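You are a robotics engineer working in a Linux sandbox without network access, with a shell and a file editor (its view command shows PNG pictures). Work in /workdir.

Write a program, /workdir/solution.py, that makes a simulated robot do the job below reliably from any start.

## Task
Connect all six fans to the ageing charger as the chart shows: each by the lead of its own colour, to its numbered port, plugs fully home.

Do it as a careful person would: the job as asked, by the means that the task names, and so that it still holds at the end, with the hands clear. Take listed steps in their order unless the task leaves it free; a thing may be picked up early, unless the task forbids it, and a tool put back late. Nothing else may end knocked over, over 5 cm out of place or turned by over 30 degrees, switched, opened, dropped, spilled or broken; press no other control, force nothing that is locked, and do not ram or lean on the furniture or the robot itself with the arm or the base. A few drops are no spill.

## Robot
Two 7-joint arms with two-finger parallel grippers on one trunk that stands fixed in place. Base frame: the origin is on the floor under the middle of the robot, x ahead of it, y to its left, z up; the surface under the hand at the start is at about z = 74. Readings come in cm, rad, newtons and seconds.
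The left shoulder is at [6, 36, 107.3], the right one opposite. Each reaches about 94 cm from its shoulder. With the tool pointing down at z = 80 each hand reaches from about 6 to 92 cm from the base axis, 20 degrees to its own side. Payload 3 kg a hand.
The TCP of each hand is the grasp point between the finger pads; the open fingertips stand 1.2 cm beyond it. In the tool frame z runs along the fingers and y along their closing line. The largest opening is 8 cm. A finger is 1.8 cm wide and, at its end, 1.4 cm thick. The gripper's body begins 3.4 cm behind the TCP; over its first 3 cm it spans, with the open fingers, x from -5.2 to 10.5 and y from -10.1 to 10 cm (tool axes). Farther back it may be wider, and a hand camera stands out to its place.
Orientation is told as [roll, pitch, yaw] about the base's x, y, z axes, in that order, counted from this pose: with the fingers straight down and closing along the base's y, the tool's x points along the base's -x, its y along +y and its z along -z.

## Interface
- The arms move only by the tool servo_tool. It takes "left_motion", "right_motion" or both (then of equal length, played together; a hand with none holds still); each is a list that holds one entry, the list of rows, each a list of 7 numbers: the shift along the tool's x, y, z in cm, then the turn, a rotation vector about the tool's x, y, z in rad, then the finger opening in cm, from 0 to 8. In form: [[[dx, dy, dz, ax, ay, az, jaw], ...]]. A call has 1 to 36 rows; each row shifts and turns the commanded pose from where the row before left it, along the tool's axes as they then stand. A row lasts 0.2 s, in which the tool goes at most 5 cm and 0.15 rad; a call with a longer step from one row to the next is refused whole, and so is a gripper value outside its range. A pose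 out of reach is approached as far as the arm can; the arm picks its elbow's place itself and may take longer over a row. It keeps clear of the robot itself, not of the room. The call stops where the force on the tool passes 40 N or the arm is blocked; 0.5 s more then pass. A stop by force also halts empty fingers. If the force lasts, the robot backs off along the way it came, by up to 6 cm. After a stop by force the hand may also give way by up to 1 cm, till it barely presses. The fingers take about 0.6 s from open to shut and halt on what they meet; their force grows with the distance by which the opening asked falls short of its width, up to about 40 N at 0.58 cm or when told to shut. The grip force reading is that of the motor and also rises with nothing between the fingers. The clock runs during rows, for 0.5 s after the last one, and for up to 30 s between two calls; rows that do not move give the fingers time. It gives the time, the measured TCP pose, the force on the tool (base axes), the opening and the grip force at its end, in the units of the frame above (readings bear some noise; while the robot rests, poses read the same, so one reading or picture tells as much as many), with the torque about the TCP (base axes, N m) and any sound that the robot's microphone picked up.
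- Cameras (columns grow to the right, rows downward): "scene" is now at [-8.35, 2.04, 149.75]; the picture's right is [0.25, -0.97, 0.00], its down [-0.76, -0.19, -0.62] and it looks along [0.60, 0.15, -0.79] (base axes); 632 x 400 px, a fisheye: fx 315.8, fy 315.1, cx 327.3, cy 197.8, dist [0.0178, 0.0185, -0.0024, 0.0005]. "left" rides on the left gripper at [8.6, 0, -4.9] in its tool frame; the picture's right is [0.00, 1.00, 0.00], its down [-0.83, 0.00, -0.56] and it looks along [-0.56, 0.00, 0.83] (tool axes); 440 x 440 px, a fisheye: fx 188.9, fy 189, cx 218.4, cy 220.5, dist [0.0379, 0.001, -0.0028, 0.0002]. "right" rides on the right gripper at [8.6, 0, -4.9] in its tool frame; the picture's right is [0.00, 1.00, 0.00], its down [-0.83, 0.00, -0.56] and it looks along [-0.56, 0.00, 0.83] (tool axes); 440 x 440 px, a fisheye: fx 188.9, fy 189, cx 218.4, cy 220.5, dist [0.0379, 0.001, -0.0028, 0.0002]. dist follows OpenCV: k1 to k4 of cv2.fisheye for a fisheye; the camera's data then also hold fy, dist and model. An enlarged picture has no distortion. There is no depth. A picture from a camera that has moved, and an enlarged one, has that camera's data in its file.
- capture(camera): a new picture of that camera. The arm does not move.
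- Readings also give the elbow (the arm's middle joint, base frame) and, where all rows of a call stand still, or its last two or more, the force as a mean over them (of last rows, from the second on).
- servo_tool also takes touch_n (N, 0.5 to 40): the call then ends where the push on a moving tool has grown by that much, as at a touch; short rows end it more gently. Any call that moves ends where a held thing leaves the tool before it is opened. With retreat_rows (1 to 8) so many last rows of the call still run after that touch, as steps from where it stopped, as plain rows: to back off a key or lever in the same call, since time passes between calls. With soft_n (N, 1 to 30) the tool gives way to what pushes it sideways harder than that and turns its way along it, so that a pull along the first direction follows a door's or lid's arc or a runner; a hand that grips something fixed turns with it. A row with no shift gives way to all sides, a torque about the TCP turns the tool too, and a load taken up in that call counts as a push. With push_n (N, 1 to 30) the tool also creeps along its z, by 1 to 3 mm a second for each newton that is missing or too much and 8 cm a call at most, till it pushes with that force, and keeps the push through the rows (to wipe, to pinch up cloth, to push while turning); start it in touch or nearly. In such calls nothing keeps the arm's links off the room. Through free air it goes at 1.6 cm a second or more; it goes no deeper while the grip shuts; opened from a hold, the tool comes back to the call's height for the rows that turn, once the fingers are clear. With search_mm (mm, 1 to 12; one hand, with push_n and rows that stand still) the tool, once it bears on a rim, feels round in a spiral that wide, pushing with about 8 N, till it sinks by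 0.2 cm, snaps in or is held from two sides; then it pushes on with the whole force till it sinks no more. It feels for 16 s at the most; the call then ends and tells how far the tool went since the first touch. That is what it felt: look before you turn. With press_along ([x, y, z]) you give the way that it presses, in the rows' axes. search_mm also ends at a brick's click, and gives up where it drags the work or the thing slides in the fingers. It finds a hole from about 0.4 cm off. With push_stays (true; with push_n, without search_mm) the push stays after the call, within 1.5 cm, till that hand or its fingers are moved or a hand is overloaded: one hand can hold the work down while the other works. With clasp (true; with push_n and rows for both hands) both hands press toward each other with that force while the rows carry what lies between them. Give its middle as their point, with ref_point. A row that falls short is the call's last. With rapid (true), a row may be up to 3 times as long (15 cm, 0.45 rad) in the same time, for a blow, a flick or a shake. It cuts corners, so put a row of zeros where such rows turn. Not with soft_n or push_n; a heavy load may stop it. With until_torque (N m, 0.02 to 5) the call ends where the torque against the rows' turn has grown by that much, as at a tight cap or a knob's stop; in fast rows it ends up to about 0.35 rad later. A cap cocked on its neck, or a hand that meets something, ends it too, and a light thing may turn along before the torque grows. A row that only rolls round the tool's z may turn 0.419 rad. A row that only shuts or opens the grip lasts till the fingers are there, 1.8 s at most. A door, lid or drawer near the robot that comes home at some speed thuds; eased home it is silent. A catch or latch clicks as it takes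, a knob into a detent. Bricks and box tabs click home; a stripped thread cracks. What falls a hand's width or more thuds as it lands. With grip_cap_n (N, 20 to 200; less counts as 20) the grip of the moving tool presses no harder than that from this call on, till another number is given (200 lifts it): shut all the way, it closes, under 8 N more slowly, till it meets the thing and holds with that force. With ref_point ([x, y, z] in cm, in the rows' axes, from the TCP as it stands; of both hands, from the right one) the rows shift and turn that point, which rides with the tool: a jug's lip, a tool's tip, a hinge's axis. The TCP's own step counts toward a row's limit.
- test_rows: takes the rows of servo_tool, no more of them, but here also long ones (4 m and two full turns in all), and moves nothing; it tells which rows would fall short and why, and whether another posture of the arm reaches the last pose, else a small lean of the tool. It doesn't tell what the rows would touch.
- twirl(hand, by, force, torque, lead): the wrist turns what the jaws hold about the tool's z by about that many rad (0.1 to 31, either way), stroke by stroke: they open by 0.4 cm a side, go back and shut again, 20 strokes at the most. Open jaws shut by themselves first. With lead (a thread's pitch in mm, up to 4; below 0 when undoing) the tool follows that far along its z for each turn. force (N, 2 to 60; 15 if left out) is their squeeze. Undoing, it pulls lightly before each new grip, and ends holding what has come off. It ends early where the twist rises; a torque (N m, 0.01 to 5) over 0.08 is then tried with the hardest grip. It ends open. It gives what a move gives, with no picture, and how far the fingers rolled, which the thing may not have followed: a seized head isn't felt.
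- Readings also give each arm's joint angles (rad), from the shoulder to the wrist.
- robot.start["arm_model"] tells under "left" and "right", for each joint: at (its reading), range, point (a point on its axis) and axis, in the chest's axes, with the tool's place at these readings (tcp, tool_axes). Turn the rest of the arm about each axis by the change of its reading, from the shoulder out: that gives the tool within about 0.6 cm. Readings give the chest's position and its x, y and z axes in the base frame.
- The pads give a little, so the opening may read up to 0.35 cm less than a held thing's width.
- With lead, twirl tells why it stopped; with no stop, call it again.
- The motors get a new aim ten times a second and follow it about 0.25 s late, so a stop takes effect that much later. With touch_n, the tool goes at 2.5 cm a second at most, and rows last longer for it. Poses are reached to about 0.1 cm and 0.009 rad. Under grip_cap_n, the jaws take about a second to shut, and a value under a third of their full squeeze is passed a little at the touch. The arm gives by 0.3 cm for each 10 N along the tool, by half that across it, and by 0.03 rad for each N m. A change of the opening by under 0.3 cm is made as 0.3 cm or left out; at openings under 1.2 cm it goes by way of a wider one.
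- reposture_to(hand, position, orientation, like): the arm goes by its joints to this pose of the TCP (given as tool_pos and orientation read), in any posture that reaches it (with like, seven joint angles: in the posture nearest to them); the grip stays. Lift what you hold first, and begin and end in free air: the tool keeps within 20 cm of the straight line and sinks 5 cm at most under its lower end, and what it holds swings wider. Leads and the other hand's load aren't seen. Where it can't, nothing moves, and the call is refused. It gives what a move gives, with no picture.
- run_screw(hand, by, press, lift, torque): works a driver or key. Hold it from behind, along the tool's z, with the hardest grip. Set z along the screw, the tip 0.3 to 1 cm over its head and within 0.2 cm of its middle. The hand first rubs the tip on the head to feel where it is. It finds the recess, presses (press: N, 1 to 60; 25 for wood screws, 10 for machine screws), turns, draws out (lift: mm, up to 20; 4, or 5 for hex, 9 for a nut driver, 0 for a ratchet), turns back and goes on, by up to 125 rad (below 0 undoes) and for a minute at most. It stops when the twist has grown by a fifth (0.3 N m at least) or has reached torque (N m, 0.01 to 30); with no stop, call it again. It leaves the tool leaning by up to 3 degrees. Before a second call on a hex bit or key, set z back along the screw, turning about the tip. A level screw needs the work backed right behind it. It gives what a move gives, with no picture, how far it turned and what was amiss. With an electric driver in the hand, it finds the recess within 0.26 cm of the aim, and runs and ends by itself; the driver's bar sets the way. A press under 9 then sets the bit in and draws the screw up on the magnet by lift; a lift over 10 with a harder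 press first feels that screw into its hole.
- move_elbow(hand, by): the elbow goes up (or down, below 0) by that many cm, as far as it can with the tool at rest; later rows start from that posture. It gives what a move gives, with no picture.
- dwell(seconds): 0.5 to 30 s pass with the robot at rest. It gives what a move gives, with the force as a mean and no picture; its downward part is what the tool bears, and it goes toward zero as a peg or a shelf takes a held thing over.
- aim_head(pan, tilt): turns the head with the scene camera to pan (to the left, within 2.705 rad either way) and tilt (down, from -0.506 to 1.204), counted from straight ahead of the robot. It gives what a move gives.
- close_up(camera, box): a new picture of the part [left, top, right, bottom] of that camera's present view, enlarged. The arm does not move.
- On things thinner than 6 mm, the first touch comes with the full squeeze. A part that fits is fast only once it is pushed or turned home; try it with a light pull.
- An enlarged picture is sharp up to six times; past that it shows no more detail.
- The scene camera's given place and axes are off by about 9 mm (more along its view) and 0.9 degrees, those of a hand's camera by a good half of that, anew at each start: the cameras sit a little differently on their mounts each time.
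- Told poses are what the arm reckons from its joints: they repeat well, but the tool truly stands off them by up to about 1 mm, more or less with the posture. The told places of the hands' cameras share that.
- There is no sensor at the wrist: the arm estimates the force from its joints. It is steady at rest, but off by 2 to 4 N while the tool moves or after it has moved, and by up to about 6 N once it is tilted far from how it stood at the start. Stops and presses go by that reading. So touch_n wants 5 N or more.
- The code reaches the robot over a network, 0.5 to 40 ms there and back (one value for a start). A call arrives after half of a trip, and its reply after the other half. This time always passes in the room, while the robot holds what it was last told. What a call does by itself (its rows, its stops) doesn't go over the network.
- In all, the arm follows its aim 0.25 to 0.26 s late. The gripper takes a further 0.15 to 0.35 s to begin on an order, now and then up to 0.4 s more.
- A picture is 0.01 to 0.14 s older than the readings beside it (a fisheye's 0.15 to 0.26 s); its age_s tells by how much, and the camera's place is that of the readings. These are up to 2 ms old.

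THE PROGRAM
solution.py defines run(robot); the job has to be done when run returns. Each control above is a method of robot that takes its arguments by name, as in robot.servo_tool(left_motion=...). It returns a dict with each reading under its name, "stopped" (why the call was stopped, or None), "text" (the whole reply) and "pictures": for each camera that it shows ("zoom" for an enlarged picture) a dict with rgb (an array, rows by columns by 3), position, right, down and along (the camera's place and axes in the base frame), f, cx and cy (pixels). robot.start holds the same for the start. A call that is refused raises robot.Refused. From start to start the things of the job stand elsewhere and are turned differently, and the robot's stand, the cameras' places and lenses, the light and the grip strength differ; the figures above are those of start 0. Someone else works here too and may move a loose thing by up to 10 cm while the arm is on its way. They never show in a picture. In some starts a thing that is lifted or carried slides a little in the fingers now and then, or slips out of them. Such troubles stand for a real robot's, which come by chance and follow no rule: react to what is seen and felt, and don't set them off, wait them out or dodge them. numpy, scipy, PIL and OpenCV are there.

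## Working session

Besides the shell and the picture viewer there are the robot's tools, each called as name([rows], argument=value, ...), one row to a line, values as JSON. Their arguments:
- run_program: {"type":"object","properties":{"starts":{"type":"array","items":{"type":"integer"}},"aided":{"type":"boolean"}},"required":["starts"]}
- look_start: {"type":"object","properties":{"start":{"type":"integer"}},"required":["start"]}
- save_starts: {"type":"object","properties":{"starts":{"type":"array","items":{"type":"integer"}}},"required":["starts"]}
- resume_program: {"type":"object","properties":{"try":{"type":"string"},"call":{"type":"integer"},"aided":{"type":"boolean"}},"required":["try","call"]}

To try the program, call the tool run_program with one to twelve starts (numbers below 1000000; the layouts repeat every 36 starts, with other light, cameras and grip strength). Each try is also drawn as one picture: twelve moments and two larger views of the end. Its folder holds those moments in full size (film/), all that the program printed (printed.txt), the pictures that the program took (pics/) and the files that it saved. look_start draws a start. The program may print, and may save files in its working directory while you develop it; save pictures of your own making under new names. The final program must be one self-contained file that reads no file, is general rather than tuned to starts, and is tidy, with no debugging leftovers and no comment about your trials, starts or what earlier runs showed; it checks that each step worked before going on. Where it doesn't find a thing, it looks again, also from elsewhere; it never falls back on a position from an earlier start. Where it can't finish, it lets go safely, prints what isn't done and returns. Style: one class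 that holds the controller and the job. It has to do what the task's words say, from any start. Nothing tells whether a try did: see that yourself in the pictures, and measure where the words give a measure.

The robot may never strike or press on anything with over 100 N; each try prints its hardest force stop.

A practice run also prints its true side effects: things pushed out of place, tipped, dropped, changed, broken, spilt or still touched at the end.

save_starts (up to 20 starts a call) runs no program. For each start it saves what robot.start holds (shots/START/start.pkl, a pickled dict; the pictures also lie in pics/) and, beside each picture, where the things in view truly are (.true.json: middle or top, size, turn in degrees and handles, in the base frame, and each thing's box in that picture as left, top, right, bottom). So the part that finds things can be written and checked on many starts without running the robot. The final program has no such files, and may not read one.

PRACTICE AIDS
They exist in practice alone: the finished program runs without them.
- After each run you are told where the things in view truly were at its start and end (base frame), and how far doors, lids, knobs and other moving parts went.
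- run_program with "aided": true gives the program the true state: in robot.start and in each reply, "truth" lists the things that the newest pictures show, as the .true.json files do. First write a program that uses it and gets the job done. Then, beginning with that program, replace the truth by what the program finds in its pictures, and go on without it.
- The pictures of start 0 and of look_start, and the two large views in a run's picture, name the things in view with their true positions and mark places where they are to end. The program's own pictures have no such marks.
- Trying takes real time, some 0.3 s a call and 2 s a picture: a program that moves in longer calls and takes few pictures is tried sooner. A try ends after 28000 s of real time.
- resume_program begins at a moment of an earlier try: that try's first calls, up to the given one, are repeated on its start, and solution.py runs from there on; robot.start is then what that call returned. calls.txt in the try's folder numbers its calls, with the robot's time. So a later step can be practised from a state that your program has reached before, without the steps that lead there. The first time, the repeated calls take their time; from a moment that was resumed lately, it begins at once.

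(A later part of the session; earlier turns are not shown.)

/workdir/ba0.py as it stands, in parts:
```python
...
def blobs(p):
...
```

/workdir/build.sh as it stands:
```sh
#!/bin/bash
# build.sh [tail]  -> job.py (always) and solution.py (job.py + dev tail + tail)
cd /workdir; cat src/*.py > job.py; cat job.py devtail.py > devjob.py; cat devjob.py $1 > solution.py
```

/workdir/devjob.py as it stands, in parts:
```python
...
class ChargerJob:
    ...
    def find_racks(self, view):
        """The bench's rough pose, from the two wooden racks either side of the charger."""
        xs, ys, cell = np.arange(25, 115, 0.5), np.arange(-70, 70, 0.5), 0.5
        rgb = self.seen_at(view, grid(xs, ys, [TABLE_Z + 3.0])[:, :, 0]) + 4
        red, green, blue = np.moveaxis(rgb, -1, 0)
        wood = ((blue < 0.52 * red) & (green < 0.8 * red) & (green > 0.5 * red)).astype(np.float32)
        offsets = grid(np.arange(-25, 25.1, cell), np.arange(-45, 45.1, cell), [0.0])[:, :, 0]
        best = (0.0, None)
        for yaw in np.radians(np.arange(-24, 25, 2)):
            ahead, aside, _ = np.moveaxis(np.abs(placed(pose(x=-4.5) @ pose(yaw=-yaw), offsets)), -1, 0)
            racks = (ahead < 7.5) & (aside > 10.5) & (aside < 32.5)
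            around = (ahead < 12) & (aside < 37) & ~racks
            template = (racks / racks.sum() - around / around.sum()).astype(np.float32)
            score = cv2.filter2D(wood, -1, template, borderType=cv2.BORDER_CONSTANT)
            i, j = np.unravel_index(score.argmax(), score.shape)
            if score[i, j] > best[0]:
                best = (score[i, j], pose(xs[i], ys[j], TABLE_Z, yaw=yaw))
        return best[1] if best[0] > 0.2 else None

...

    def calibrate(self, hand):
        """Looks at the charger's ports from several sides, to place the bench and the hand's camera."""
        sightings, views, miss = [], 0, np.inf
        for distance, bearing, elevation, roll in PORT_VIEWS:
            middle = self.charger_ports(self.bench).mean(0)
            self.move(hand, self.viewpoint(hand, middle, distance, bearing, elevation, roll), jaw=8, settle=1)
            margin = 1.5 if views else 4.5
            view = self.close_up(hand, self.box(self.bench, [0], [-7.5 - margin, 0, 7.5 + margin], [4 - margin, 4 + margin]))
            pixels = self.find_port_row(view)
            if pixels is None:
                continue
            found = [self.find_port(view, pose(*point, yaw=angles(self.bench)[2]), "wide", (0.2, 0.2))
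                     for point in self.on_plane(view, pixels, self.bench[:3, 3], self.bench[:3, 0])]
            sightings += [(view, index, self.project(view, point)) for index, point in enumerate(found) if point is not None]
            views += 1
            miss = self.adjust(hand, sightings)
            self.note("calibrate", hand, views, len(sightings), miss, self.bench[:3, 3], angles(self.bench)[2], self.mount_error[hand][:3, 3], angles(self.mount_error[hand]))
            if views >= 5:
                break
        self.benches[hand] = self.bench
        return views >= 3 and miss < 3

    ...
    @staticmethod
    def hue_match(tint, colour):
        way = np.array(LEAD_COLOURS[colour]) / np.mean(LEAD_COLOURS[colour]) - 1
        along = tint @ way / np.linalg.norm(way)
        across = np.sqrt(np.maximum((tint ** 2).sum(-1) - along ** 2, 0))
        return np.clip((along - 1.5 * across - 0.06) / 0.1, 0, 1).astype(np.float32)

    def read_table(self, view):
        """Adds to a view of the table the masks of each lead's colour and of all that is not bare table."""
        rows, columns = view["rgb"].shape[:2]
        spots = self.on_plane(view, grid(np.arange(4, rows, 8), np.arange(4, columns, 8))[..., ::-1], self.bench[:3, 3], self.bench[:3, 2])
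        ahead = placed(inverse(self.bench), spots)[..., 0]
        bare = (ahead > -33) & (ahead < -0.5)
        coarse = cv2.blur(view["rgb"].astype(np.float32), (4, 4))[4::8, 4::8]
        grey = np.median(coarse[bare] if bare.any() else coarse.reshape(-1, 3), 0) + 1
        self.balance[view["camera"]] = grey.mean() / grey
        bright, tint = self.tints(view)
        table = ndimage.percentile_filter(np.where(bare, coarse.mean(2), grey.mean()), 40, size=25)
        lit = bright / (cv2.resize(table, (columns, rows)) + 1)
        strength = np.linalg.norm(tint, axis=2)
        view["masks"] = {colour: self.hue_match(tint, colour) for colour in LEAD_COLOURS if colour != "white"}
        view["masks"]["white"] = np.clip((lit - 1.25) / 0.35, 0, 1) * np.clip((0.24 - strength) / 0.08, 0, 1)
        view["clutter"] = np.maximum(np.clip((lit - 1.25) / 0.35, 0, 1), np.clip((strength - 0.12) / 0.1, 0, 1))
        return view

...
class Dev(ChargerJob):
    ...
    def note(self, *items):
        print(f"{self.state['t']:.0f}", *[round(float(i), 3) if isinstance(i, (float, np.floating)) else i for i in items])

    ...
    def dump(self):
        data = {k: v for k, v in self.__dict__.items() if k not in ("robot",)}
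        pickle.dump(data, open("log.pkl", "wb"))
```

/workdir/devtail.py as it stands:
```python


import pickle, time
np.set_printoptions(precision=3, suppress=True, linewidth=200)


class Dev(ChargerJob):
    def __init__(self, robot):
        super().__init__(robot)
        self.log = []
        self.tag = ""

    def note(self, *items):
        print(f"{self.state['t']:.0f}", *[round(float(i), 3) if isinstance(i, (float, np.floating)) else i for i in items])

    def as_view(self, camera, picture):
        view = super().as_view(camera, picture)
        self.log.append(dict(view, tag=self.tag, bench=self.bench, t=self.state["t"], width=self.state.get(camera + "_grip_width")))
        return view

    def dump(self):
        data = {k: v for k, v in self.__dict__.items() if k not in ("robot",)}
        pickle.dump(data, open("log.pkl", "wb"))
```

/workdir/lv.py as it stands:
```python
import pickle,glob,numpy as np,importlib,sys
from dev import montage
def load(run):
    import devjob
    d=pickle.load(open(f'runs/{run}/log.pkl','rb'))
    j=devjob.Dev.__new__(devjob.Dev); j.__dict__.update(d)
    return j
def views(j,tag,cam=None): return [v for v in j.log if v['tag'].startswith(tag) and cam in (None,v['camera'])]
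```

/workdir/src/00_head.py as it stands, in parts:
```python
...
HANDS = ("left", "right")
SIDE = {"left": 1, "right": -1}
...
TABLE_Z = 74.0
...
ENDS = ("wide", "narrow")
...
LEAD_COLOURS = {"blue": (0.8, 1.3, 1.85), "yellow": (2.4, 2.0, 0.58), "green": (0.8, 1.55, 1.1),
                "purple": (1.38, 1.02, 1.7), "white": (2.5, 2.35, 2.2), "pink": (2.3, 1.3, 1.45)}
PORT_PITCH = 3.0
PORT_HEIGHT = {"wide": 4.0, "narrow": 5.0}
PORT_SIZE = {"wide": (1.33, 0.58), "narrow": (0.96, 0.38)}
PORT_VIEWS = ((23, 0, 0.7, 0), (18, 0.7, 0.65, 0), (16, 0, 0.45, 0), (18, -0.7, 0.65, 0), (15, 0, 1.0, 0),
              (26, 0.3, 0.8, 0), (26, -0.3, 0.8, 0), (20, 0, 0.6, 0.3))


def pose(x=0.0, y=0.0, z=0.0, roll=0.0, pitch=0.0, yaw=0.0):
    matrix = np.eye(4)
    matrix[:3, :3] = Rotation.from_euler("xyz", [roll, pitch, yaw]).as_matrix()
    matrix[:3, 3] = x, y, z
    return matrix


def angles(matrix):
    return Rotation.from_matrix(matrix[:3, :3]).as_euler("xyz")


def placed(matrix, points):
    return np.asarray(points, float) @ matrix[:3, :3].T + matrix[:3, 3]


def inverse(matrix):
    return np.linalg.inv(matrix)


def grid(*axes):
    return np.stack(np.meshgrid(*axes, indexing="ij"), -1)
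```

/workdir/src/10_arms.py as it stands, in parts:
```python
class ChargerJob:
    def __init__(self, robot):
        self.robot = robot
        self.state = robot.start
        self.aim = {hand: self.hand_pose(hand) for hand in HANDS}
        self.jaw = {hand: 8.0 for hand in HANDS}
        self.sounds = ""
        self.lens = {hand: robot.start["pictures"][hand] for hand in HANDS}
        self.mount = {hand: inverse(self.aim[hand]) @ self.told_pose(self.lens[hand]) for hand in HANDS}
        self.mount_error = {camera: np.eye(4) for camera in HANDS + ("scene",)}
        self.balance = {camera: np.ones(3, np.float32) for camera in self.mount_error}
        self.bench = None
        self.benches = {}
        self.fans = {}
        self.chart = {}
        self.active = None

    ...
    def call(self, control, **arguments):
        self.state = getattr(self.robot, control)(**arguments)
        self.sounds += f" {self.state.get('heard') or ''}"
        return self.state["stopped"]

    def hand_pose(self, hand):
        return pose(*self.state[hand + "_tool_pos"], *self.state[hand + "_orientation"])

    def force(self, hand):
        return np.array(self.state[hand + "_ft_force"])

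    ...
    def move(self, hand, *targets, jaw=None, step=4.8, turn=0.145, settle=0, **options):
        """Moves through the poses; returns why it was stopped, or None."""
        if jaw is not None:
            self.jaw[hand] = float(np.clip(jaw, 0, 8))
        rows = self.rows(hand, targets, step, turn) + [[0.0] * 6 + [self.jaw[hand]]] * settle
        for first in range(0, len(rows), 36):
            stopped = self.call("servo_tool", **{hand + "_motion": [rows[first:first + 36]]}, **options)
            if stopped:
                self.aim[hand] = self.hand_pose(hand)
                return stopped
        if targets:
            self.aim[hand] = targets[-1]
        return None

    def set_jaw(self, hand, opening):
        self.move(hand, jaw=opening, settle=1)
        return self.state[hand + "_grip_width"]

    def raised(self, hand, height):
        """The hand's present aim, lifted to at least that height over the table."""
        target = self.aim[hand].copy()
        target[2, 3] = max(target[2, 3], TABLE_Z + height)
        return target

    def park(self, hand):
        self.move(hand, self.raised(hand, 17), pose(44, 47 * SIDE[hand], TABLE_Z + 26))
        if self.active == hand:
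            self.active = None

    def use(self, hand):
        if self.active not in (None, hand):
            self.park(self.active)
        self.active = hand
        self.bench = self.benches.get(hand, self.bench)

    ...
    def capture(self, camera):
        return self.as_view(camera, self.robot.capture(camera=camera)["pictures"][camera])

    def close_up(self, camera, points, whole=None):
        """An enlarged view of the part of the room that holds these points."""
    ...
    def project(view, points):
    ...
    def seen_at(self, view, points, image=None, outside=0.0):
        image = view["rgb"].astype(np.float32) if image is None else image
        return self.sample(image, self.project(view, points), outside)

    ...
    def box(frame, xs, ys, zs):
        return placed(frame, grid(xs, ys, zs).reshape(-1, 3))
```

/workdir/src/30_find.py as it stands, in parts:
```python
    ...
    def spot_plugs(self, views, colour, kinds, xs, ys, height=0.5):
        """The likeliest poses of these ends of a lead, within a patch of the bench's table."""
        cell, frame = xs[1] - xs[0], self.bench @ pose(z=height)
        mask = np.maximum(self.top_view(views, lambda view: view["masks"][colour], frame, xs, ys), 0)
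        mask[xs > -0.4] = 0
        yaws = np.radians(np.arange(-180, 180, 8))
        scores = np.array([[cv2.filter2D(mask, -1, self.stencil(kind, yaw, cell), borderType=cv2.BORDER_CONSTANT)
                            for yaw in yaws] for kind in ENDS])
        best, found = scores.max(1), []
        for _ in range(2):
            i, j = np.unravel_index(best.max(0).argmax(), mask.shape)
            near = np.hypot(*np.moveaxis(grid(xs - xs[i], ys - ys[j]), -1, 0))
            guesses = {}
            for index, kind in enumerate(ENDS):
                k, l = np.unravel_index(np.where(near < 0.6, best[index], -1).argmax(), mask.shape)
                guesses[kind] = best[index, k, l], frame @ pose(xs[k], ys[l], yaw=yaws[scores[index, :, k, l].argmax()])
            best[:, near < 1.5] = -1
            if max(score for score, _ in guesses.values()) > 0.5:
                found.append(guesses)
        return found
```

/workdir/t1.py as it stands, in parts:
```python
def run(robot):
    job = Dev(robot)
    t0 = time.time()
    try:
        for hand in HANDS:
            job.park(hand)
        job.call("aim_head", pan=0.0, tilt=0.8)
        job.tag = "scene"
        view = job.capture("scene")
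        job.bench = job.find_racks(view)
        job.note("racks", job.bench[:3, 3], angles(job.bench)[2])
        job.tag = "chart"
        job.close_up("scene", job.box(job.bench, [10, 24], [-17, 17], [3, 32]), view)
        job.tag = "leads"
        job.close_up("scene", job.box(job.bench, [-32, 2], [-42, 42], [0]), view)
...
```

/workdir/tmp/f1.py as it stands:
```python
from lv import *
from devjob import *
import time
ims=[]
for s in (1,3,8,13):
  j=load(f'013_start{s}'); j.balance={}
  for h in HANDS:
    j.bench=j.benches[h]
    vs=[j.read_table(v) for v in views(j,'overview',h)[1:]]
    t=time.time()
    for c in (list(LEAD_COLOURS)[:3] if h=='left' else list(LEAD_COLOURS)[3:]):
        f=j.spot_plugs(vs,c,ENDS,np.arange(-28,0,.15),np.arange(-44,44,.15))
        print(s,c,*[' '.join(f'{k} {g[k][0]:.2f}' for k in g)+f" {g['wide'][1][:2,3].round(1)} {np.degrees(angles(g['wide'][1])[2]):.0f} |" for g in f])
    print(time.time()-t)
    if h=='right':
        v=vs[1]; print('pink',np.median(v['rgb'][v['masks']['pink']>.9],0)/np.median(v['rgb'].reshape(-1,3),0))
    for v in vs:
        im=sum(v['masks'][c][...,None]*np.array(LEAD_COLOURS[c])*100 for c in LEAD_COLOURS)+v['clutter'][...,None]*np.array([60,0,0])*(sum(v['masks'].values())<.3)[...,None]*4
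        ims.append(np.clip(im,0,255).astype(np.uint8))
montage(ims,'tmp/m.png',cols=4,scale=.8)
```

View /workdir/tmp/m.png

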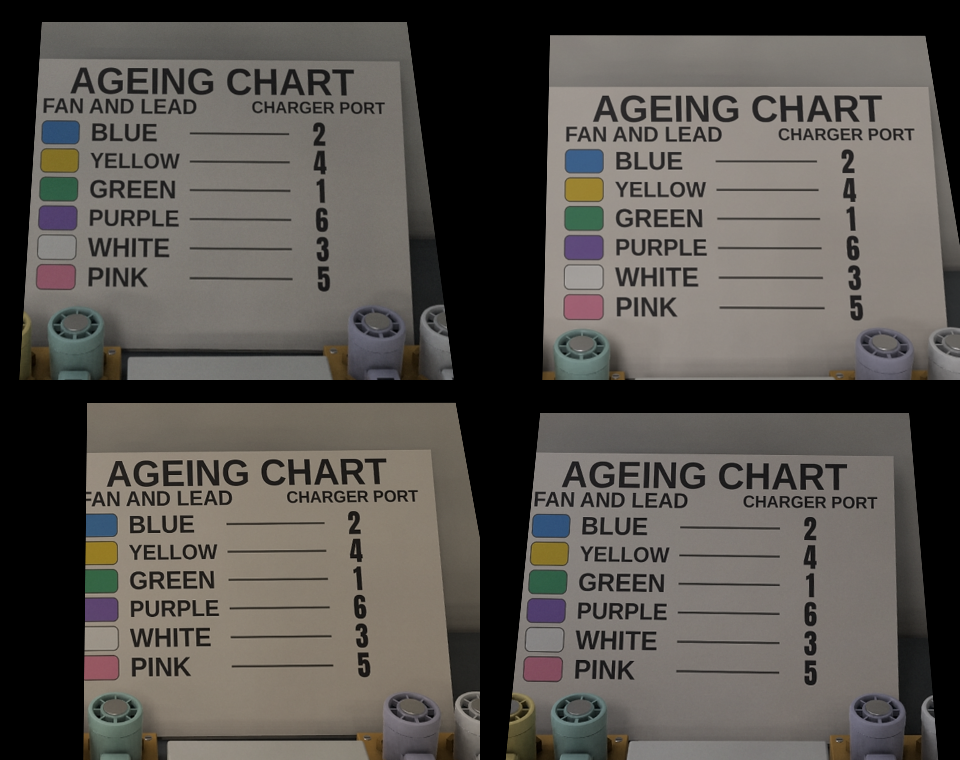

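```bash
cd /workdir && cat > src/20_survey.py <<'E'

    # ---------------------------------------------------------------- the bench

    def find_racks(self, view):
        """The bench's rough pose, from the two wooden racks either side of the charger."""
        xs, ys, cell = np.arange(25, 115, 0.5), np.arange(-70, 70, 0.5), 0.5
        rgb = self.seen_at(view, grid(xs, ys, [TABLE_Z + 3.0])[:, :, 0]) + 4
        red, green, blue = np.moveaxis(rgb, -1, 0)
        wood = ((blue < 0.52 * red) & (green < 0.8 * red) & (green > 0.5 * red)).astype(np.float32)
        offsets = grid(np.arange(-25, 25.1, cell), np.arange(-45, 45.1, cell), [0.0])[:, :, 0]
        best = (0.15, None)
        for yaw in np.radians(np.arange(-24, 25, 2)):
            ahead, aside, _ = np.moveaxis(np.abs(placed(pose(x=-4.5) @ pose(yaw=-yaw), offsets)), -1, 0)
            racks = (ahead < 7.5) & (aside > 10.5) & (aside < 32.5)
            around = (ahead < 12) & (aside < 37) & ~racks
            template = (racks / racks.sum() - around / around.sum()).astype(np.float32)
            score = cv2.filter2D(wood, -1, template, borderType=cv2.BORDER_CONSTANT)
            i, j = np.unravel_index(score.argmax(), score.shape)
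            if score[i, j] > best[0]:
                best = (score[i, j], pose(xs[i], ys[j], TABLE_Z, yaw=yaw))
        return best[1]

    @staticmethod
    def dark_marks(bright, size, share):
        """Label picture and boxes (left, top, width, height, area) of the marks darker than their ground."""
        ground = cv2.morphologyEx(cv2.GaussianBlur(bright, (0, 0), 1), cv2.MORPH_CLOSE, np.ones((size, size)))
        _, labels, boxes, _ = cv2.connectedComponentsWithStats((bright < share * ground).astype(np.uint8))
        return labels, boxes

    @staticmethod
    def match_colours(samples):
        """Names six samples of colour after the leads, each name once."""
        def tints(colours):
            logs = np.log(np.array(colours, float) + 0.05)
            logs -= logs.mean(0)
            logs -= logs.mean(1, keepdims=True)
            return logs / np.linalg.norm(logs)

        gaps = np.linalg.norm(tints(samples)[:, None] - tints(list(LEAD_COLOURS.values())), axis=2)
        return [list(LEAD_COLOURS)[index] for index in linear_sum_assignment(gaps ** 2)[1]]

    def read_chart(self, view):
        """The port number for each colour: each ruled line of the chart joins a swatch to a digit."""
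        cell = 0.06
        points = placed(self.bench @ pose(x=CHART_X), grid([0.0], np.arange(26, -26, -cell), np.arange(36, 4, -cell))[0])
        rgb = np.ascontiguousarray(self.seen_at(view, points).transpose(1, 0, 2))
        labels, boxes = self.dark_marks(rgb.mean(2), 31, 0.7)
        lines = sorted((box for box in boxes if 7 < box[2] * cell < 14 and box[3] * cell < 0.9), key=lambda box: box[1])
        swatches, glyphs = [], []
        for left, top, width, height, _ in lines:
            row, column = top + height // 2, int(left - 1.31 * width)
            digits = [(index, box) for index, box in enumerate(boxes) if 0.1 < (box[0] - left - width) / width < 0.5
                      and abs(box[1] + box[3] / 2 - row) * cell < 0.9 and 1.5 < box[3] * cell < 3.5]
            if len(digits) == 1 and column > 10:
                index, (x, y, w, h, _) = digits[0]
                glyphs.append(cv2.resize((labels[y:y + h, x:x + w] == index).astype(np.float32), (5, 8), interpolation=cv2.INTER_AREA).ravel())
                swatches.append(np.median(rgb[row - 8:row + 8, column - 10:column + 10], (0, 1)))
        if len(glyphs) != len(LEAD_COLOURS):
            return None
        patterns = [[int(level) for level in digit.replace(" ", "")] for digit in DIGITS]
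        likeness = np.corrcoef(glyphs, patterns)[:6, 6:]
        rows, numbers = linear_sum_assignment(-likeness)
        if likeness[rows, numbers].min() < 0.5:
            return None
        return dict(zip(self.match_colours(swatches), (int(number) + 1 for number in numbers)))

    def find_bench(self):
        """Finds the racks and reads the chart with the head's camera."""
        for pan, tilt in HEAD_VIEWS:
            self.call("aim_head", pan=pan, tilt=tilt)
            view = self.capture("scene")
            self.bench = self.find_racks(view)
            if self.bench is not None:
                self.chart = self.read_chart(self.close_up("scene", self.box(self.bench, [CHART_X], [-24, 24], [6, 34]), view))
                if self.chart:
                    return True
        return False

    def viewpoint(self, hand, point, distance, bearing, elevation, slant=0.6):
        """A pose of the hand whose camera looks at a point, slant radians ahead of the fingers' way."""
        ray = pose(*point, yaw=angles(self.bench)[2] + bearing) @ pose(pitch=elevation)
        eye = ray @ pose(x=-distance, pitch=slant - np.pi / 2)
        return self.within_reach(hand, eye @ pose(*-(self.mount[hand] @ self.mount_error[hand])[:3, 3]))

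    def brightness_at(self, view, points):
        return self.seen_at(view, points, view["rgb"].max(2).astype(np.float32), np.nan)

    def find_port_row(self, view):
        """Where six solid dark slots stand in an even row on the charger's face, from left to right."""
        cell = 0.04
        points = placed(self.bench, grid([0.0], np.arange(16, -16, -cell), np.arange(-2, 10, cell))[0])
        _, boxes = self.dark_marks(np.nan_to_num(self.brightness_at(view, points)), 35, 0.5)
        slots = np.array([(top + height / 2, left + width / 2) for left, top, width, height, area in boxes
                          if 0.9 < height * cell < 1.9 and 0.35 < width * cell < 0.95 and area > 0.7 * width * height])
        best = (0.3, [])
        for first, last in itertools.permutations(slots, 2):
            if 11 < (last[0] - first[0]) * cell < 20:
                gaps = np.linalg.norm(np.linspace(first, last, 6)[:, None] - slots, axis=2) * cell
                if gaps.min(1).max() < best[0]:
                    best = (gaps.min(1).max(), points[tuple(slots[gaps.argmin(1)].astype(int).T)])
        return best[1]

    def find_port(self, view, middle, kind, reach):
        """Looks on the bench's face for a port's dark mouth, within reach (sideways, upward) of a point."""
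        cell, rim = 0.01, 8
        frame = pose(*middle, yaw=angles(self.bench)[2])
        half = np.round(np.array(PORT_SIZE[kind]) / 2 / cell).astype(int)
        span = np.round(np.array(reach) / cell).astype(int)
        ys, zs = (np.arange(-count, count + 1) * cell for count in half + span + rim)
        bright = self.brightness_at(view, placed(frame, grid([0.0], ys, zs)[0]))
        if not np.isfinite(bright).all():
            return None
        beyond = (np.abs(grid(*(np.arange(-count, count + 1) for count in half + rim))) - half).max(-1)
        ring, lining = beyond > 0, (beyond <= 0) & (beyond > -rim)
        template = (ring / ring.sum() - lining / lining.sum()).astype(np.float32)
        score = cv2.matchTemplate(np.log(cv2.GaussianBlur(bright, (0, 0), 1.5) + 20), template, cv2.TM_CCORR)
        shift = np.array(np.unravel_index(score.argmax(), score.shape)) - span
        if score.max() < 0.15 or (np.abs(shift) >= span).any():
            return None
        return placed(frame, [0, *(shift * cell)])

    def adjust(self, hand, sightings):
        """Fits the bench's pose and the camera's seat on the hand to (view, ports, pixels) sightings."""
        def unpack(values):
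            return self.bench @ pose(*values[:3], yaw=values[3]), pose(*values[4:10]), values[10:].reshape(-1, 3)

        def misses(values):
            bench, error, drifts = unpack(values)
            seen = [(self.project(dict(view, pose=view["told"] @ error), placed(bench, ports) + drift) - pixels).ravel() / 0.25
                    for (view, ports, pixels), drift in zip(sightings, drifts)]
            return np.concatenate([values[4:7] / 0.6, values[7:10] / 0.01, [(bench[2, 3] - TABLE_Z) / 0.03], drifts.ravel() / 0.05, *seen])

        fit = least_squares(misses, np.zeros(10 + 3 * len(sightings)), loss="soft_l1", f_scale=2, x_scale="jac")
        self.bench, self.mount_error[hand], _ = unpack(fit.x)
        return np.median(np.abs(fit.fun))

    def sight_ports(self, hand, ports, kind, sightings, *stand):
        """Looks at some ports from one place and, if it sees them, refines the fit; returns the view."""
        ports = np.array(ports)
        self.move(hand, self.viewpoint(hand, placed(self.bench, ports.mean(0)), *stand), jaw=8, settle=1)
        margin = 2.0 if sightings else 4.5
        view = self.close_up(hand, placed(self.bench, ports[:, None] + grid([0], [-margin, margin], [-margin, margin]).reshape(-1, 3)))
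        guesses = self.find_port_row(view) if kind == "wide" else placed(self.bench, ports)
        found = [self.find_port(view, guess, kind, (0.5, 0.3)) for guess in guesses]
        seen = [index for index, point in enumerate(found) if point is not None]
        if len(seen) < 0.6 * len(ports):
            return None
        sightings.append((view, ports[seen], self.project(view, [found[index] for index in seen])))
        miss = self.adjust(hand, sightings)
        self.note("calibrate", hand, len(seen), miss, self.bench[:3, 3], angles(self.bench)[2], self.mount_error[hand][:3, 3], angles(self.mount_error[hand]))
        return view if miss < 3 else None

    def calibrate(self, hand):
        """Places the bench and the hand's camera by the ports; returns the colours of the fans on that side."""
        side, sightings = SIDE[hand], []
        self.use(hand)
        for distance, bearing, elevation in CHARGER_VIEWS:
            if len(sightings) < 4:
                self.sight_ports(hand, CHARGER_PORTS, "wide", sightings, distance, bearing * side, elevation)
        if len(sightings) < 3:
            return None
        ports = [port for port in FAN_PORTS if port[1] * side > 0]
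        for distance, bearing, elevation in RACK_VIEWS:
            view = self.sight_ports(hand, ports, "narrow", sightings, distance, bearing * side, elevation)
            if view is not None:
                self.benches[hand] = self.bench
                self.read_table(view)
                tops = [self.box(self.bench @ pose(*port), [0.8, 1.3, 1.8, 2.3], [-0.6, 0, 0.6], [2.1]) for port in ports]
                return list(np.median(self.seen_at(view, np.array(tops)), 1) * self.balance[hand])
        return None

    def survey(self):
        """Finds the port that each plug belongs in."""
        for hand in HANDS:
            self.park(hand)
        if not self.find_bench():
            return False
        fans = []
        for hand in HANDS:
            fans += self.calibrate(hand) or []
        if len(fans) < len(FAN_PORTS):
            return False
        for colour, port in zip(self.match_colours(fans), FAN_PORTS):
            self.ports[colour, "narrow"] = pose(*port)
            self.ports[colour, "wide"] = pose(*CHARGER_PORTS[self.chart[colour] - 1])
        self.note("fans", self.match_colours(fans), np.round(fans), self.chart)
        return True
E
python3 - <<'E'
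h=open('src/00_head.py').read()
i=h.index('PORT_PITCH'); k=h.index('\n\ndef pose')
h=h[:i]+'''PORT_SIZE = {"wide": (1.33, 0.58), "narrow": (0.96, 0.38)}
CHARGER_PORTS = [(0.0, y, 4.0) for y in (7.5, 4.5, 1.5, -1.5, -4.5, -7.5)]
FAN_PORTS = [(0.0, y, 5.0) for y in (28.5, 21.5, 14.5, -14.5, -21.5, -28.5)]
CHART_X = 15.0
DIGITS = (@@)
HEAD_VIEWS = ((0.0, 0.8), (0.3, 0.75), (-0.3, 0.75), (0.0, 0.55), (0.0, 1.0))
CHARGER_VIEWS = ((23, -0.2, 0.7), (18, 0.4, 0.65), (15, -0.2, 1.0), (18, -0.9, 0.65), (27, -0.3, 0.8), (21, 0.1, 0.55), (30, 0, 0.7))
RACK_VIEWS = ((17, 0, 0.6), (20, -0.3, 0.6), (14, 0.2, 0.7))
WRIST_REACH = 70.5
'''+h[k:]
h=h.replace('(2.3, 1.3, 1.45)','(2.2, 1.33, 1.5)')
open('src/00_head.py','w').write(h.replace('@@','"0"*40,'*6))
a=open('src/10_arms.py').read()
a=a.replace('''        self.fans = {}
''','''        self.ports = {}
''')
a=a.replace('''        if targets:
            self.aim[hand] = targets[-1]
        return None
''','''        if targets:
            self.aim[hand] = targets[-1]
        off = inverse(self.aim[hand]) @ self.hand_pose(hand)
        if np.linalg.norm(off[:3, 3]) > 0.5 or np.linalg.norm(angles(off)) > 0.04:
            self.note("fell short", hand, off[:3, 3], angles(off), self.state["text"][:300])
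            self.aim[hand] = self.hand_pose(hand)
            return "fell short"
        return None

    def overreach(self, hand, target):
        """By how much the wrist would have to go beyond its easy reach for this pose."""
        shoulder = np.add(self.robot.start["chest position"], self.robot.start["arm_model"][hand]["point"][0])
        x, y, z = placed(inverse(target), shoulder) - [0, 0, 20.7]
        return np.hypot(np.hypot(x, y) - 8.8, z) - WRIST_REACH

    def within_reach(self, hand, target):
        """The pose, drawn toward the arm's own side of the trunk as far as its reach asks."""
        while self.overreach(hand, target) > 0 and target[0, 3] > 30:
            target = pose(-0.4, 0.2 * SIDE[hand]) @ target
        return target
''')
open('src/10_arms.py','w').write(a)
f=open('src/30_find.py').read()
f=f.replace('''        view["masks"] = {colour: self.hue_match(tint, colour) for colour in LEAD_COLOURS if colour != "white"}
''','''        view["masks"] = {colour: self.hue_match(tint, lit, colour) for colour in LEAD_COLOURS if colour != "white"}
''').replace('def hue_match(tint, colour)','def hue_match(tint, lit, colour)').replace('''        return np.clip((along - 1.5 * across - 0.06) / 0.1, 0, 1).astype(np.float32)
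''','''        share = along * lit / np.linalg.norm(way) / np.mean(LEAD_COLOURS[colour])
        return (np.clip((along - 1.5 * across - 0.06) / 0.1, 0, 1) * np.clip((share - 0.2) / 0.4, 0, 1)).astype(np.float32)
''')
open('src/30_find.py','w').write(f)
E
./build.sh t1.py
cat > tmp/dg.py <<'E'
from lv import *
from devjob import *
import devjob
G=[]
orig=np.corrcoef
def cc(g,p): G.append(np.array(g)); return np.eye(12)[::-1]
np.corrcoef=cc
for s in (1,3,13):
  j=load(f'013_start{s}'); j.bench=pose(*{1:(68,-8),3:(78,-13),8:(73,-13),13:(78,2)}[s],74)
  print(j.read_chart(views(j,'chart')[0]))
G=np.array(G); print(G.shape); m=G.mean(0)[np.argsort([2,4,1,6,3,5])]
S=[' '.join(''.join(str(int(round(x*9))) for x in r) for r in d.reshape(8,5)) for d in m]
print(orig(G[0],m)[:6,6:].round(2))
h=open('src/00_head.py').read()
import re
h=re.sub(r'DIGITS = \(.*\)\n','DIGITS = ('+',\n          '.join(f'"{S[i]}", "{S[i+1]}"' for i in (0,2,4))+')\n',h)
open('src/00_head.py','w').write(h); print(S)
E
PYTHONPATH=$PYTHONPATH:. python3 tmp/dg.py; ./build.sh t1.py; PYTHONPATH=$PYTHONPATH:. python3 tmp/f1.py; python3 -c "
import pickle;print(pickle.load(open('shots/0/start.pkl','rb')).keys())"
```

```text
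{'blue': 6, 'yellow': 5, 'green': 4, 'purple': 3, 'white': 2, 'pink': 1}
{'blue': 6, 'yellow': 5, 'green': 4, 'purple': 3, 'white': 2, 'pink': 1}
{'blue': 6, 'yellow': 5, 'green': 4, 'purple': 3, 'white': 2, 'pink': 1}
(3, 6, 40)
[[0.37 1.   0.43 0.09 0.15 0.16]
 [0.43 0.17 0.32 0.99 0.4  0.48]
 [1.   0.36 0.52 0.44 0.25 0.09]
 [0.01 0.09 0.43 0.4  0.58 0.98]
 [0.54 0.45 0.99 0.31 0.58 0.43]
 [0.24 0.15 0.6  0.37 0.99 0.61]]
['15982 99993 24994 02995 02996 01898 01899 01799', '49960 99794 98395 22594 02980 18920 49854 69999', '49961 99695 33496 00993 11497 79199 59799 17994', '18981 29991 39891 58593 86593 98896 66798 00295', '99992 89662 79651 69796 23198 79289 59798 16884', '48861 88694 98152 99772 79797 79298 59698 17994']
1 blue wide 0.87 narrow 0.65 [58.5 14.2] 21 | wide 0.76 narrow 0.85 [57.3 17.9] 21 |
1 yellow wide 0.79 narrow 0.91 [57.   6.7] 5 | wide 0.88 narrow 0.63 [57.7  2.8] 5 |
1 green wide 0.80 narrow 0.83 [59.6 -1.3] 13 | wide 0.77 narrow 0.59 [60.7 -5.2] 13 |
1.3733458518981934
1 purple wide 0.78 narrow 0.84 [ 60.2 -17.8] -21 | wide 0.83 narrow 0.60 [ 61.9 -14.3] -21 |
1 white wide 0.74 narrow 0.90 [ 51.9 -17.6] -5 | wide 0.90 narrow 0.66 [ 52.4 -13.7] -5 |
1 pink wide 0.87 narrow 0.60 [ 57.  -29.1] 3 | wide 0.85 narrow 0.85 [ 57.3 -33.1] 3 |
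1.3775477409362793
pink [2.469 1.463 1.638]
3 blue wide 0.78 narrow 0.57 [68.6 13.5] -20 | wide 0.71 narrow 0.77 [70.  17.3] -20 |
3 yellow wide 0.73 narrow 0.75 [64.9  3.6] -4 | wide 0.70 narrow 0.53 [64.7 -0.4] -4 |
3 green wide 0.65 narrow 0.60 [70.9 -5.7] 12 | wide 0.55 narrow 0.47 [71.7 -9.7] 4 |
1.276167869567871
3 purple wide 0.81 narrow 0.83 [ 70.2 -17.3] -11 | wide 0.78 narrow 0.59 [ 70.1 -13.1] -3 |
3 white wide 0.78 narrow 0.90 [ 72.6 -26.1] 29 | wide 0.90 narrow 0.66 [ 70.7 -22.6] 29 |
3 pink wide 0.84 narrow 0.90 [ 62.1 -39.4] -3 | wide 0.88 narrow 0.63 [ 61.4 -34.9] -19 |
1.2459917068481445
pink [2.59  1.532 1.75 ]
8 blue wide 0.85 narrow 0.65 [66.   8.5] -20 | wide 0.73 narrow 0.85 [67.3 12.1] -20 |
8 yellow wide 0.77 narrow 0.85 [59.   3.8] 12 | wide 0.84 narrow 0.59 [60.1 -0.4] 12 |
8 green wide 0.80 narrow 0.85 [68.2 -6.3] -20 | wide 0.83 narrow 0.60 [66.1 -9.9] -20 |
1.2908613681793213
8 purple wide 0.75 narrow 0.85 [ 64.5 -21.3] -12 | wide 0.83 narrow 0.63 [ 65.1 -17.1] -4 |
8 white wide 0.74 narrow 0.87 [ 65.1 -33.1] -4 | wide 0.86 narrow 0.66 [ 65.6 -29.2] -4 |
8 pink wide 0.85 narrow 0.82 [ 66.7 -46.2] -12 | wide 0.81 narrow 0.61 [ 67.  -42.1] -12 |
1.2469336986541748
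pink [2.516 1.523 1.734]
13 blue wide 0.85 narrow 0.65 [69.6 29.5] -28 | wide 0.75 narrow 0.84 [71.3 33. ] -28 |
13 yellow wide 0.74 narrow 0.86 [64.8 20. ] 12 | wide 0.85 narrow 0.66 [65.5 16. ] 12 |
13 green wide 0.76 narrow 0.88 [71.3 11.5] -28 | wide 0.87 narrow 0.64 [69.3  8.1] -28 |
1.2868058681488037
13 purple wide 0.78 narrow 0.90 [67.6 -5.9] 4 | wide 0.88 narrow 0.64 [67.3 -1.9] 4 |
13 white wide 0.89 narrow 0.62 [ 66.3 -11.6] 20 | wide 0.82 narrow 0.87 [ 67.2 -15.4] 20 |
13 pink wide 0.87 narrow 0.81 [ 63.4 -23.9] -4 | wide 0.82 narrow 0.60 [ 65.  -19.7] -4 |
1.3147168159484863
pink [2.4   1.492 1.694]
dict_keys(['stopped', 'text', 't', 'left_tool_pos', 'left_orientation', 'left_ft_force', 'left_moment', 'left_grip_width', 'left_grip_force', 'left_joint angles', 'left_elbow', 'right_tool_pos', 'right_orientation', 'right_ft_force', 'right_moment', 'right_grip_width', 'right_grip_force', 'right_joint angles', 'right_elbow', 'chest position', 'chest axes', 'head pan, tilt', 'pictures', 'arm_model'])
```

```bash
cd /workdir && python3 - <<'E'
f=open('src/30_find.py').read()
i=f.index('        best, found = scores.max(1), []')
f=f[:i]+'''        best, blobs = scores.max(1), []
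        while len(blobs) < len(kinds) and best.max() > 0.5:
            i, j = np.unravel_index(best.max(0).argmax(), mask.shape)
            near = np.hypot(*np.moveaxis(grid(xs - xs[i], ys - ys[j]), -1, 0))
            peaks = [np.unravel_index(np.where(near < 0.6, layer, -1).argmax(), mask.shape) for layer in best]
            blobs.append([(best[index, i, j], frame @ pose(xs[i], ys[j], yaw=yaws[scores[index, :, i, j].argmax()]))
                          for index, (i, j) in enumerate(peaks)])
            best[:, near < 1.8] = -1
        if not blobs:
            return {}
        pairs = zip(*linear_sum_assignment([[-score for score, _ in blob] for blob in blobs]))
        return {(colour, kinds[index]): blobs[blob][index][1] for blob, index in pairs}

    def loose_ends(self, colour):
        return [kind for kind in ENDS if (colour, kind) not in self.seated]

    def hover(self, hand, point):
        """Brings the hand's camera over a point, with the fingers well above the bench."""
        eye = placed(inverse(self.bench), point)
        target = self.bench @ pose(min(eye[0], -5), *eye[1:], pitch=-0.1) @ pose(*-self.mount[hand][:3, 3])
        self.move(hand, self.raised(hand, SAFE_HEIGHT), self.within_reach(hand, target), settle=1)

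    def look_over(self, hand):
        """Views of the table on the hand's side, from high up."""
        self.use(hand)
        self.hover(hand, placed(self.bench, [-17, 17 * SIDE[hand], 30]))
        return [self.read_table(self.close_up(hand, self.box(self.bench, [-31, -15, 0], np.add(middle, [-15, 0, 15]) * SIDE[hand], [0])))
                for middle in (3, 30)]

    def map_leads(self, views):
        for colour in LEAD_COLOURS:
            if self.loose_ends(colour):
                self.plugs.update(self.spot_plugs(views, colour, self.loose_ends(colour), np.arange(-32, 0, 0.15), np.arange(-48, 48, 0.15)))

    def look_at(self, hand, plug, offset, half):
        """A close view of the table round a plug, from an offset along and across it."""
        spot = pose(*plug[:2, 3], TABLE_Z, yaw=angles(plug)[2])
        self.hover(hand, placed(spot, [*offset, 15]))
        return self.read_table(self.close_up(hand, self.box(pose(*placed(spot, [-1, 0, 0.5])), [-half, half], [-half, half], [0])))
'''
f=f.replace('for yaw in yaws] for kind in ENDS])','for yaw in yaws] for kind in kinds])')
open('src/30_find.py','w').write(f)
a=open('src/10_arms.py').read()
a=a.replace('''        self.ports = {}
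''','''        self.ports = {}
        self.plugs = {}
        self.seated = set()
''')
open('src/10_arms.py','w').write(a)
h=open('src/00_head.py').read()
h=h.replace('WRIST_REACH = 70.5\n','WRIST_REACH = 70.5\nSAFE_HEIGHT = 10.5\n')
open('src/00_head.py','w').write(h)
E
cat > t1.py <<'E'


def run(robot):
    job = Dev(robot)
    t0 = time.time()
    try:
        job.tag = "survey"
        job.note(job.survey())
        for hand in HANDS[::-1]:
            job.tag = "overview"
            job.map_leads(job.look_over(hand))
            job.note(len(job.plugs))
            for (colour, kind), plug in list(job.plugs.items()):
                if job.ports[colour, "narrow"][1, 3] * SIDE[hand] > 0 and (kind == "wide" or colour in ("white", "yellow", "blue", "pink")):
                    job.tag = f"close {colour} {kind}"
                    for offset in ((-4, 0), (-6, 8), (-6, -8)):
                        job.look_at(hand, plug, offset, 3.8)
                        job.log[-1]["rough"] = plug
        job.note("real", time.time() - t0)
    finally:
        job.dump()
E
./build.sh t1.py; python3 -c "import solution"
```

```text
(no output)
```

run_program(starts=[3,8,15])

```text
start 3: the program ran to its end; ended at 102 s after 95 calls; force stops 0; side effects: none; picture: runs/014_start3/film.png
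truly, at the start (base frame, cm): blue charge lead middle [56.6, 19.9, 74.2]; blue wide plug middle [69.0, 13.4, 74.4], turned -109.0 degrees; blue narrow plug middle [70.3, 17.2, 74.4], turned -109.0 degrees; yellow charge lead middle [51.3, 1.5, 74.2]; yellow wide plug middle [65.1, -0.4, 74.4], turned -90.0 degrees; yellow narrow plug middle [65.1, 3.6, 74.4], turned -90.0 degrees; green charge lead middle [58.2, -10.5, 74.2]; green wide plug middle [72.1, -9.8, 74.4], turned -79.0 degrees; green narrow plug middle [71.2, -5.9, 74.4], turned -77.0 degrees; purple charge lead middle [56.9, -14.0, 74.3]; purple wide plug middle [70.5, -13.7, 74.4], turned -100.0 degrees; purple narrow plug middle [70.5, -17.6, 74.4], turned -100.0 degrees; white charge lead middle [59.2, -30.3, 74.2]; white wide plug middle [70.9, -22.9, 74.4], turned -61.0 degrees; white narrow plug middle [72.6, -26.5, 74.4], turned -62.0 degrees; pink charge lead middle [48.2, -35.5, 74.2]
truly, at the end (base frame, cm): blue charge lead middle [56.6, 19.9, 74.2]; blue wide plug middle [69.0, 13.4, 74.4], turned -109.0 degrees; blue narrow plug middle [70.3, 17.2, 74.4], turned -109.0 degrees; yellow charge lead middle [51.3, 1.5, 74.2]; yellow wide plug middle [65.1, -0.4, 74.4], turned -90.0 degrees; yellow narrow plug middle [65.1, 3.6, 74.4], turned -90.0 degrees; green charge lead middle [58.2, -10.5, 74.2]; green wide plug middle [72.1, -9.8, 74.4], turned -79.0 degrees; green narrow plug middle [71.2, -5.9, 74.4], turned -77.0 degrees; purple charge lead middle [56.9, -14.0, 74.3]; purple wide plug middle [70.5, -13.7, 74.4], turned -100.0 degrees; purple narrow plug middle [70.5, -17.6, 74.4], turned -100.0 degrees; white charge lead middle [59.2, -30.3, 74.2]; white wide plug middle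 [70.9, -22.9, 74.4], turned -61.0 degrees; white narrow plug middle [72.6, -26.5, 74.4], turned -62.0 degrees; pink charge lead middle [48.2, -35.5, 74.2]
11 calibrate left 6 0.168 [ 77.261 -12.837  74.001] -0.008 [ 0.001 -0.378  0.316] [0.003 0.003 0.003]
13 calibrate left 6 0.217 [ 77.935 -13.034  74.001] -0.013 [-0.092  0.181  0.812] [0.007 0.004 0.006]
17 calibrate left 6 0.279 [ 77.941 -13.126  74.001] -0.013 [-0.167  0.113  0.828] [0.005 0.003 0.006]
19 calibrate left 6 0.317 [ 77.926 -13.116  74.003] -0.006 [-0.243  0.099  0.841] [0.005 0.009 0.002]
21 calibrate left 3 0.333 [ 77.941 -13.121  74.002] -0.0 [-0.322  0.119  0.852] [ 0.005  0.013 -0.002]
28 calibrate right 6 0.135 [ 77.67  -12.826  74.001] 0.006 [-0.    -0.336  0.28 ] [0.001 0.003 0.004]
30 calibrate right 6 0.212 [ 78.06  -13.007  74.001] 0.001 [-0.285 -0.176  0.564] [-0.001  0.004  0.006]
33 calibrate right 6 0.27 [ 77.979 -13.002  74.001] 0.003 [-0.304 -0.197  0.494] [-0.     0.004  0.005]
35 calibrate right 6 0.3 [ 77.998 -12.974  74.002] 0.007 [-0.331 -0.121  0.509] [0.003 0.007 0.002]
37 calibrate right 3 0.35 [ 77.992 -12.989  74.001] 0.001 [-0.28  -0.126  0.507] [0.003 0.004 0.006]
37 fans ['blue', 'yellow', 'green', 'purple', 'white', 'pink'] [[123. 126. 125.]
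 [135. 117.  77.]
 [ 95. 106.  99.]
 [123. 116. 121.]
 [127. 122. 119.]
 [124.  98.  98.]] {'blue': 2, 'yellow': 4, 'green': 1, 'purple': 6, 'white': 3, 'pink': 5}
37 True
39 12
72 12
102 real 76.695

start 8: the program ran to its end; ended at 94 s after 93 calls; force stops 0; side effects: none; picture: runs/014_start8/film.png
truly, at the start (base frame, cm): blue charge lead middle [53.7, 14.5, 74.2]; blue wide plug middle [66.3, 8.5, 74.4], turned -107.0 degrees; blue narrow plug middle [67.4, 12.3, 74.4], turned -107.0 degrees; yellow charge lead middle [46.3, -1.6, 74.3]; yellow wide plug middle [60.1, -0.2, 74.5], turned -76.0 degrees; yellow narrow plug middle [59.0, 3.8, 74.4], turned -80.0 degrees; green charge lead middle [54.6, -3.1, 74.3]; green wide plug middle [66.4, -10.0, 74.4], turned -109.0 degrees; green narrow plug middle [68.4, -6.5, 74.4], turned -112.0 degrees; purple charge lead middle [51.2, -17.0, 74.2]; purple wide plug middle [65.1, -17.3, 74.4], turned -100.0 degrees; purple narrow plug middle [64.5, -21.2, 74.4], turned -100.0 degrees; white charge lead middle [51.6, -29.3, 74.2]; white wide plug middle [65.6, -29.3, 74.4], turned -99.0 degrees; white narrow plug middle [65.0, -33.3, 74.4], turned -99.0 degrees; pink charge lead middle [53.4, -42.2, 74.2]
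truly, at the end (base frame, cm): blue charge lead middle [53.7, 14.5, 74.2]; blue wide plug middle [66.3, 8.5, 74.4], turned -107.0 degrees; blue narrow plug middle [67.4, 12.3, 74.4], turned -107.0 degrees; yellow charge lead middle [46.3, -1.6, 74.3]; yellow wide plug middle [60.1, -0.2, 74.5], turned -76.0 degrees; yellow narrow plug middle [59.0, 3.8, 74.4], turned -80.0 degrees; green charge lead middle [54.6, -3.1, 74.3]; green wide plug middle [66.4, -10.0, 74.4], turned -109.0 degrees; green narrow plug middle [68.4, -6.5, 74.4], turned -112.0 degrees; purple charge lead middle [51.2, -17.0, 74.2]; purple wide plug middle [65.1, -17.3, 74.4], turned -100.0 degrees; purple narrow plug middle [64.5, -21.2, 74.4], turned -100.0 degrees; white charge lead middle [51.6, -29.3, 74.2]; white wide plug middle [65.6, -29.3, 74.4], turned -99.0 degrees; white narrow plug middle [65.0, -33.3, 74.4], turned -99.0 degrees; pink charge lead middle [53.4, -42.2, 74.2]
9 calibrate left 6 0.033 [ 72.827 -12.493  74.   ] 0.008 [-0.     0.03  -0.025] [-0. -0. -0.]
11 calibrate left 6 0.23 [ 73.182 -12.932  73.999] 0.003 [-0.368  0.506  0.266] [ 0.007 -0.     0.002]
13 calibrate left 6 0.264 [ 72.995 -12.83   74.004] 0.002 [-0.162  0.482  0.082] [ 0.006 -0.005  0.002]
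15 calibrate left 6 0.326 [ 72.975 -12.945  74.007] 0.005 [-0.381  0.344  0.065] [ 0.001  0.    -0.001]
17 calibrate left 3 0.321 [ 72.998 -12.948  74.009] 0.005 [-0.344  0.339  0.088] [ 0.001 -0.001 -0.001]
24 calibrate right 6 0.07 [ 72.339 -12.964  74.001] 0.002 [ 0.001 -0.366  0.304] [ 0.003 -0.002 -0.002]
26 calibrate right 6 0.11 [ 72.868 -12.975  74.001] 0.003 [-0.094 -0.176  0.66 ] [-0.005 -0.003 -0.004]
28 calibrate right 6 0.208 [ 72.844 -12.97   74.   ] -0.001 [-0.07  -0.182  0.63 ] [-0.005 -0.004 -0.002]
30 calibrate right 6 0.202 [ 72.831 -13.     73.999] -0.002 [-0.092 -0.204  0.617] [-0.006 -0.005 -0.001]
33 calibrate right 3 0.224 [ 72.841 -12.998  74.   ] -0.002 [-0.098 -0.19   0.619] [-0.006 -0.005 -0.001]
33 fans ['blue', 'yellow', 'green', 'purple', 'white', 'pink'] [[193. 202. 207.]
 [199. 175. 114.]
 [148. 163. 153.]
 [136. 130. 139.]
 [155. 149. 144.]
 [151. 118. 117.]] {'blue': 2, 'yellow': 4, 'green': 1, 'purple': 6, 'white': 3, 'pink': 5}
33 True
34 12
67 12
94 real 74.538

start 15: the program ran to its end; ended at 99 s after 93 calls; force stops 0; side effects: none; picture: runs/014_start15/film.png
truly, at the start (base frame, cm): blue charge lead middle [49.4, 20.1, 74.2]; blue wide plug middle [62.7, 16.5, 74.4], turned -96.0 degrees; blue narrow plug middle [63.3, 20.4, 74.4], turned -95.0 degrees; yellow charge lead middle [55.4, 18.1, 74.3]; yellow wide plug middle [68.2, 12.2, 74.4], turned -105.0 degrees; yellow narrow plug middle [69.0, 16.2, 74.4], turned -105.0 degrees; green charge lead middle [57.3, 9.2, 74.2]; green wide plug middle [70.4, 4.4, 74.4], turned -102.0 degrees; green narrow plug middle [71.2, 8.3, 74.4], turned -102.0 degrees; purple charge lead middle [52.9, -1.9, 74.2]; purple wide plug middle [66.9, -1.4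, 74.4], turned -96.0 degrees; purple narrow plug middle [66.4, -5.4, 74.4], turned -96.0 degrees; white charge lead middle [55.2, -23.2, 74.2]; white wide plug middle [68.6, -19.4, 74.4], turned -83.0 degrees; white narrow plug middle [69.1, -23.4, 74.4], turned -83.0 degrees; pink charge lead middle [57.8, -32.2, 74.2]
truly, at the end (base frame, cm): blue charge lead middle [49.4, 20.1, 74.2]; blue wide plug middle [62.7, 16.5, 74.4], turned -96.0 degrees; blue narrow plug middle [63.3, 20.4, 74.4], turned -95.0 degrees; yellow charge lead middle [55.4, 18.1, 74.3]; yellow wide plug middle [68.2, 12.2, 74.4], turned -105.0 degrees; yellow narrow plug middle [69.0, 16.2, 74.4], turned -105.0 degrees; green charge lead middle [57.3, 9.2, 74.2]; green wide plug middle [70.4, 4.4, 74.4], turned -102.0 degrees; green narrow plug middle [71.2, 8.3, 74.4], turned -102.0 degrees; purple charge lead middle [52.9, -1.9, 74.2]; purple wide plug middle [66.9, -1.4, 74.4], turned -96.0 degrees; purple narrow plug middle [66.4, -5.4, 74.4], turned -96.0 degrees; white charge lead middle [55.2, -23.2, 74.2]; white wide plug middle [68.6, -19.4, 74.4], turned -83.0 degrees; white narrow plug middle [69.1, -23.4, 74.4], turned -83.0 degrees; pink charge lead middle [57.8, -32.2, 74.2]
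10 calibrate left 6 0.142 [77.826 -2.521 74.001] -0.003 [-0.    -0.227  0.192] [ 0.001 -0.003 -0.004]
12 calibrate left 6 0.159 [78.099 -2.851 74.   ] -0.003 [-0.193  0.073  0.455] [ 0.005 -0.006 -0.005]
14 calibrate left 6 0.284 [78.056 -2.882 73.998] 0.002 [-0.221  0.055  0.412] [ 0.006 -0.005 -0.007]
16 calibrate left 6 0.258 [77.993 -2.928 74.   ] 0.003 [-0.273 -0.028  0.37 ] [ 0.004 -0.004 -0.009]
19 calibrate left 3 0.275 [77.985 -2.924 74.002] -0.0 [-0.231 -0.044  0.363] [ 0.004 -0.006 -0.006]
24 calibrate right 6 0.079 [77.178 -3.127 74.001] 0.006 [ 0.001 -0.342  0.287] [ 0.002 -0.    -0.   ]
26 calibrate right 6 0.18 [77.832 -2.919 74.001] 0.002 [0.002 0.112 0.787] [0.001 0.003 0.002]
28 calibrate right 6 0.255 [77.827 -2.985 74.004] 0.004 [-0.018  0.159  0.776] [0.002 0.002 0.001]
30 calibrate right 6 0.342 [77.898 -2.963 74.004] 0.009 [-0.064  0.283  0.841] [ 0.007  0.007 -0.003]
32 calibrate right 3 0.378 [77.91  -2.951 74.002] 0.003 [-0.004  0.295  0.859] [0.007 0.003 0.001]
32 fans ['blue', 'yellow', 'green', 'purple', 'white', 'pink'] [[176. 185. 188.]
 [191. 167. 110.]
 [137. 151. 141.]
 [155. 148. 157.]
 [162. 157. 152.]
 [153. 122. 122.]] {'blue': 2, 'yellow': 4, 'green': 1, 'purple': 6, 'white': 3, 'pink': 5}
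32 True
34 12
69 12
99 real 74.865
```

```bash
cd /workdir; cat > t2.py <<'E'


def run(robot):
    job = Dev(robot)
    job.note = lambda *a: None
    job.survey()
    hand = "right"
    for yaw, y, height in ((0, 0, 2.3), (0.3, -9.5, 2.3), (0.6, -8, 2.3), (0.9, -6, 2.3), (1.4, -1, 2.3), (0, 0, 3.2), (0.6, -8, 3.2)):
        start = job.bench @ pose(-13, y, height, yaw=yaw)
        job.move(hand, job.raised(hand, 11), pose(z=9) @ start, start, jaw=2.5, settle=1)
        stop = job.move(hand, job.bench @ pose(-2, y, height, yaw=yaw), touch_n=7)
        print(yaw, height, placed(inverse(job.bench), job.hand_pose(hand)[:3, 3]), job.force(hand), job.state[hand + "_moment"], (stop or "")[:40])
        job.move(hand, pose(x=-2) @ job.aim[hand])
E
./build.sh t2.py
```

```text
(no output)
```

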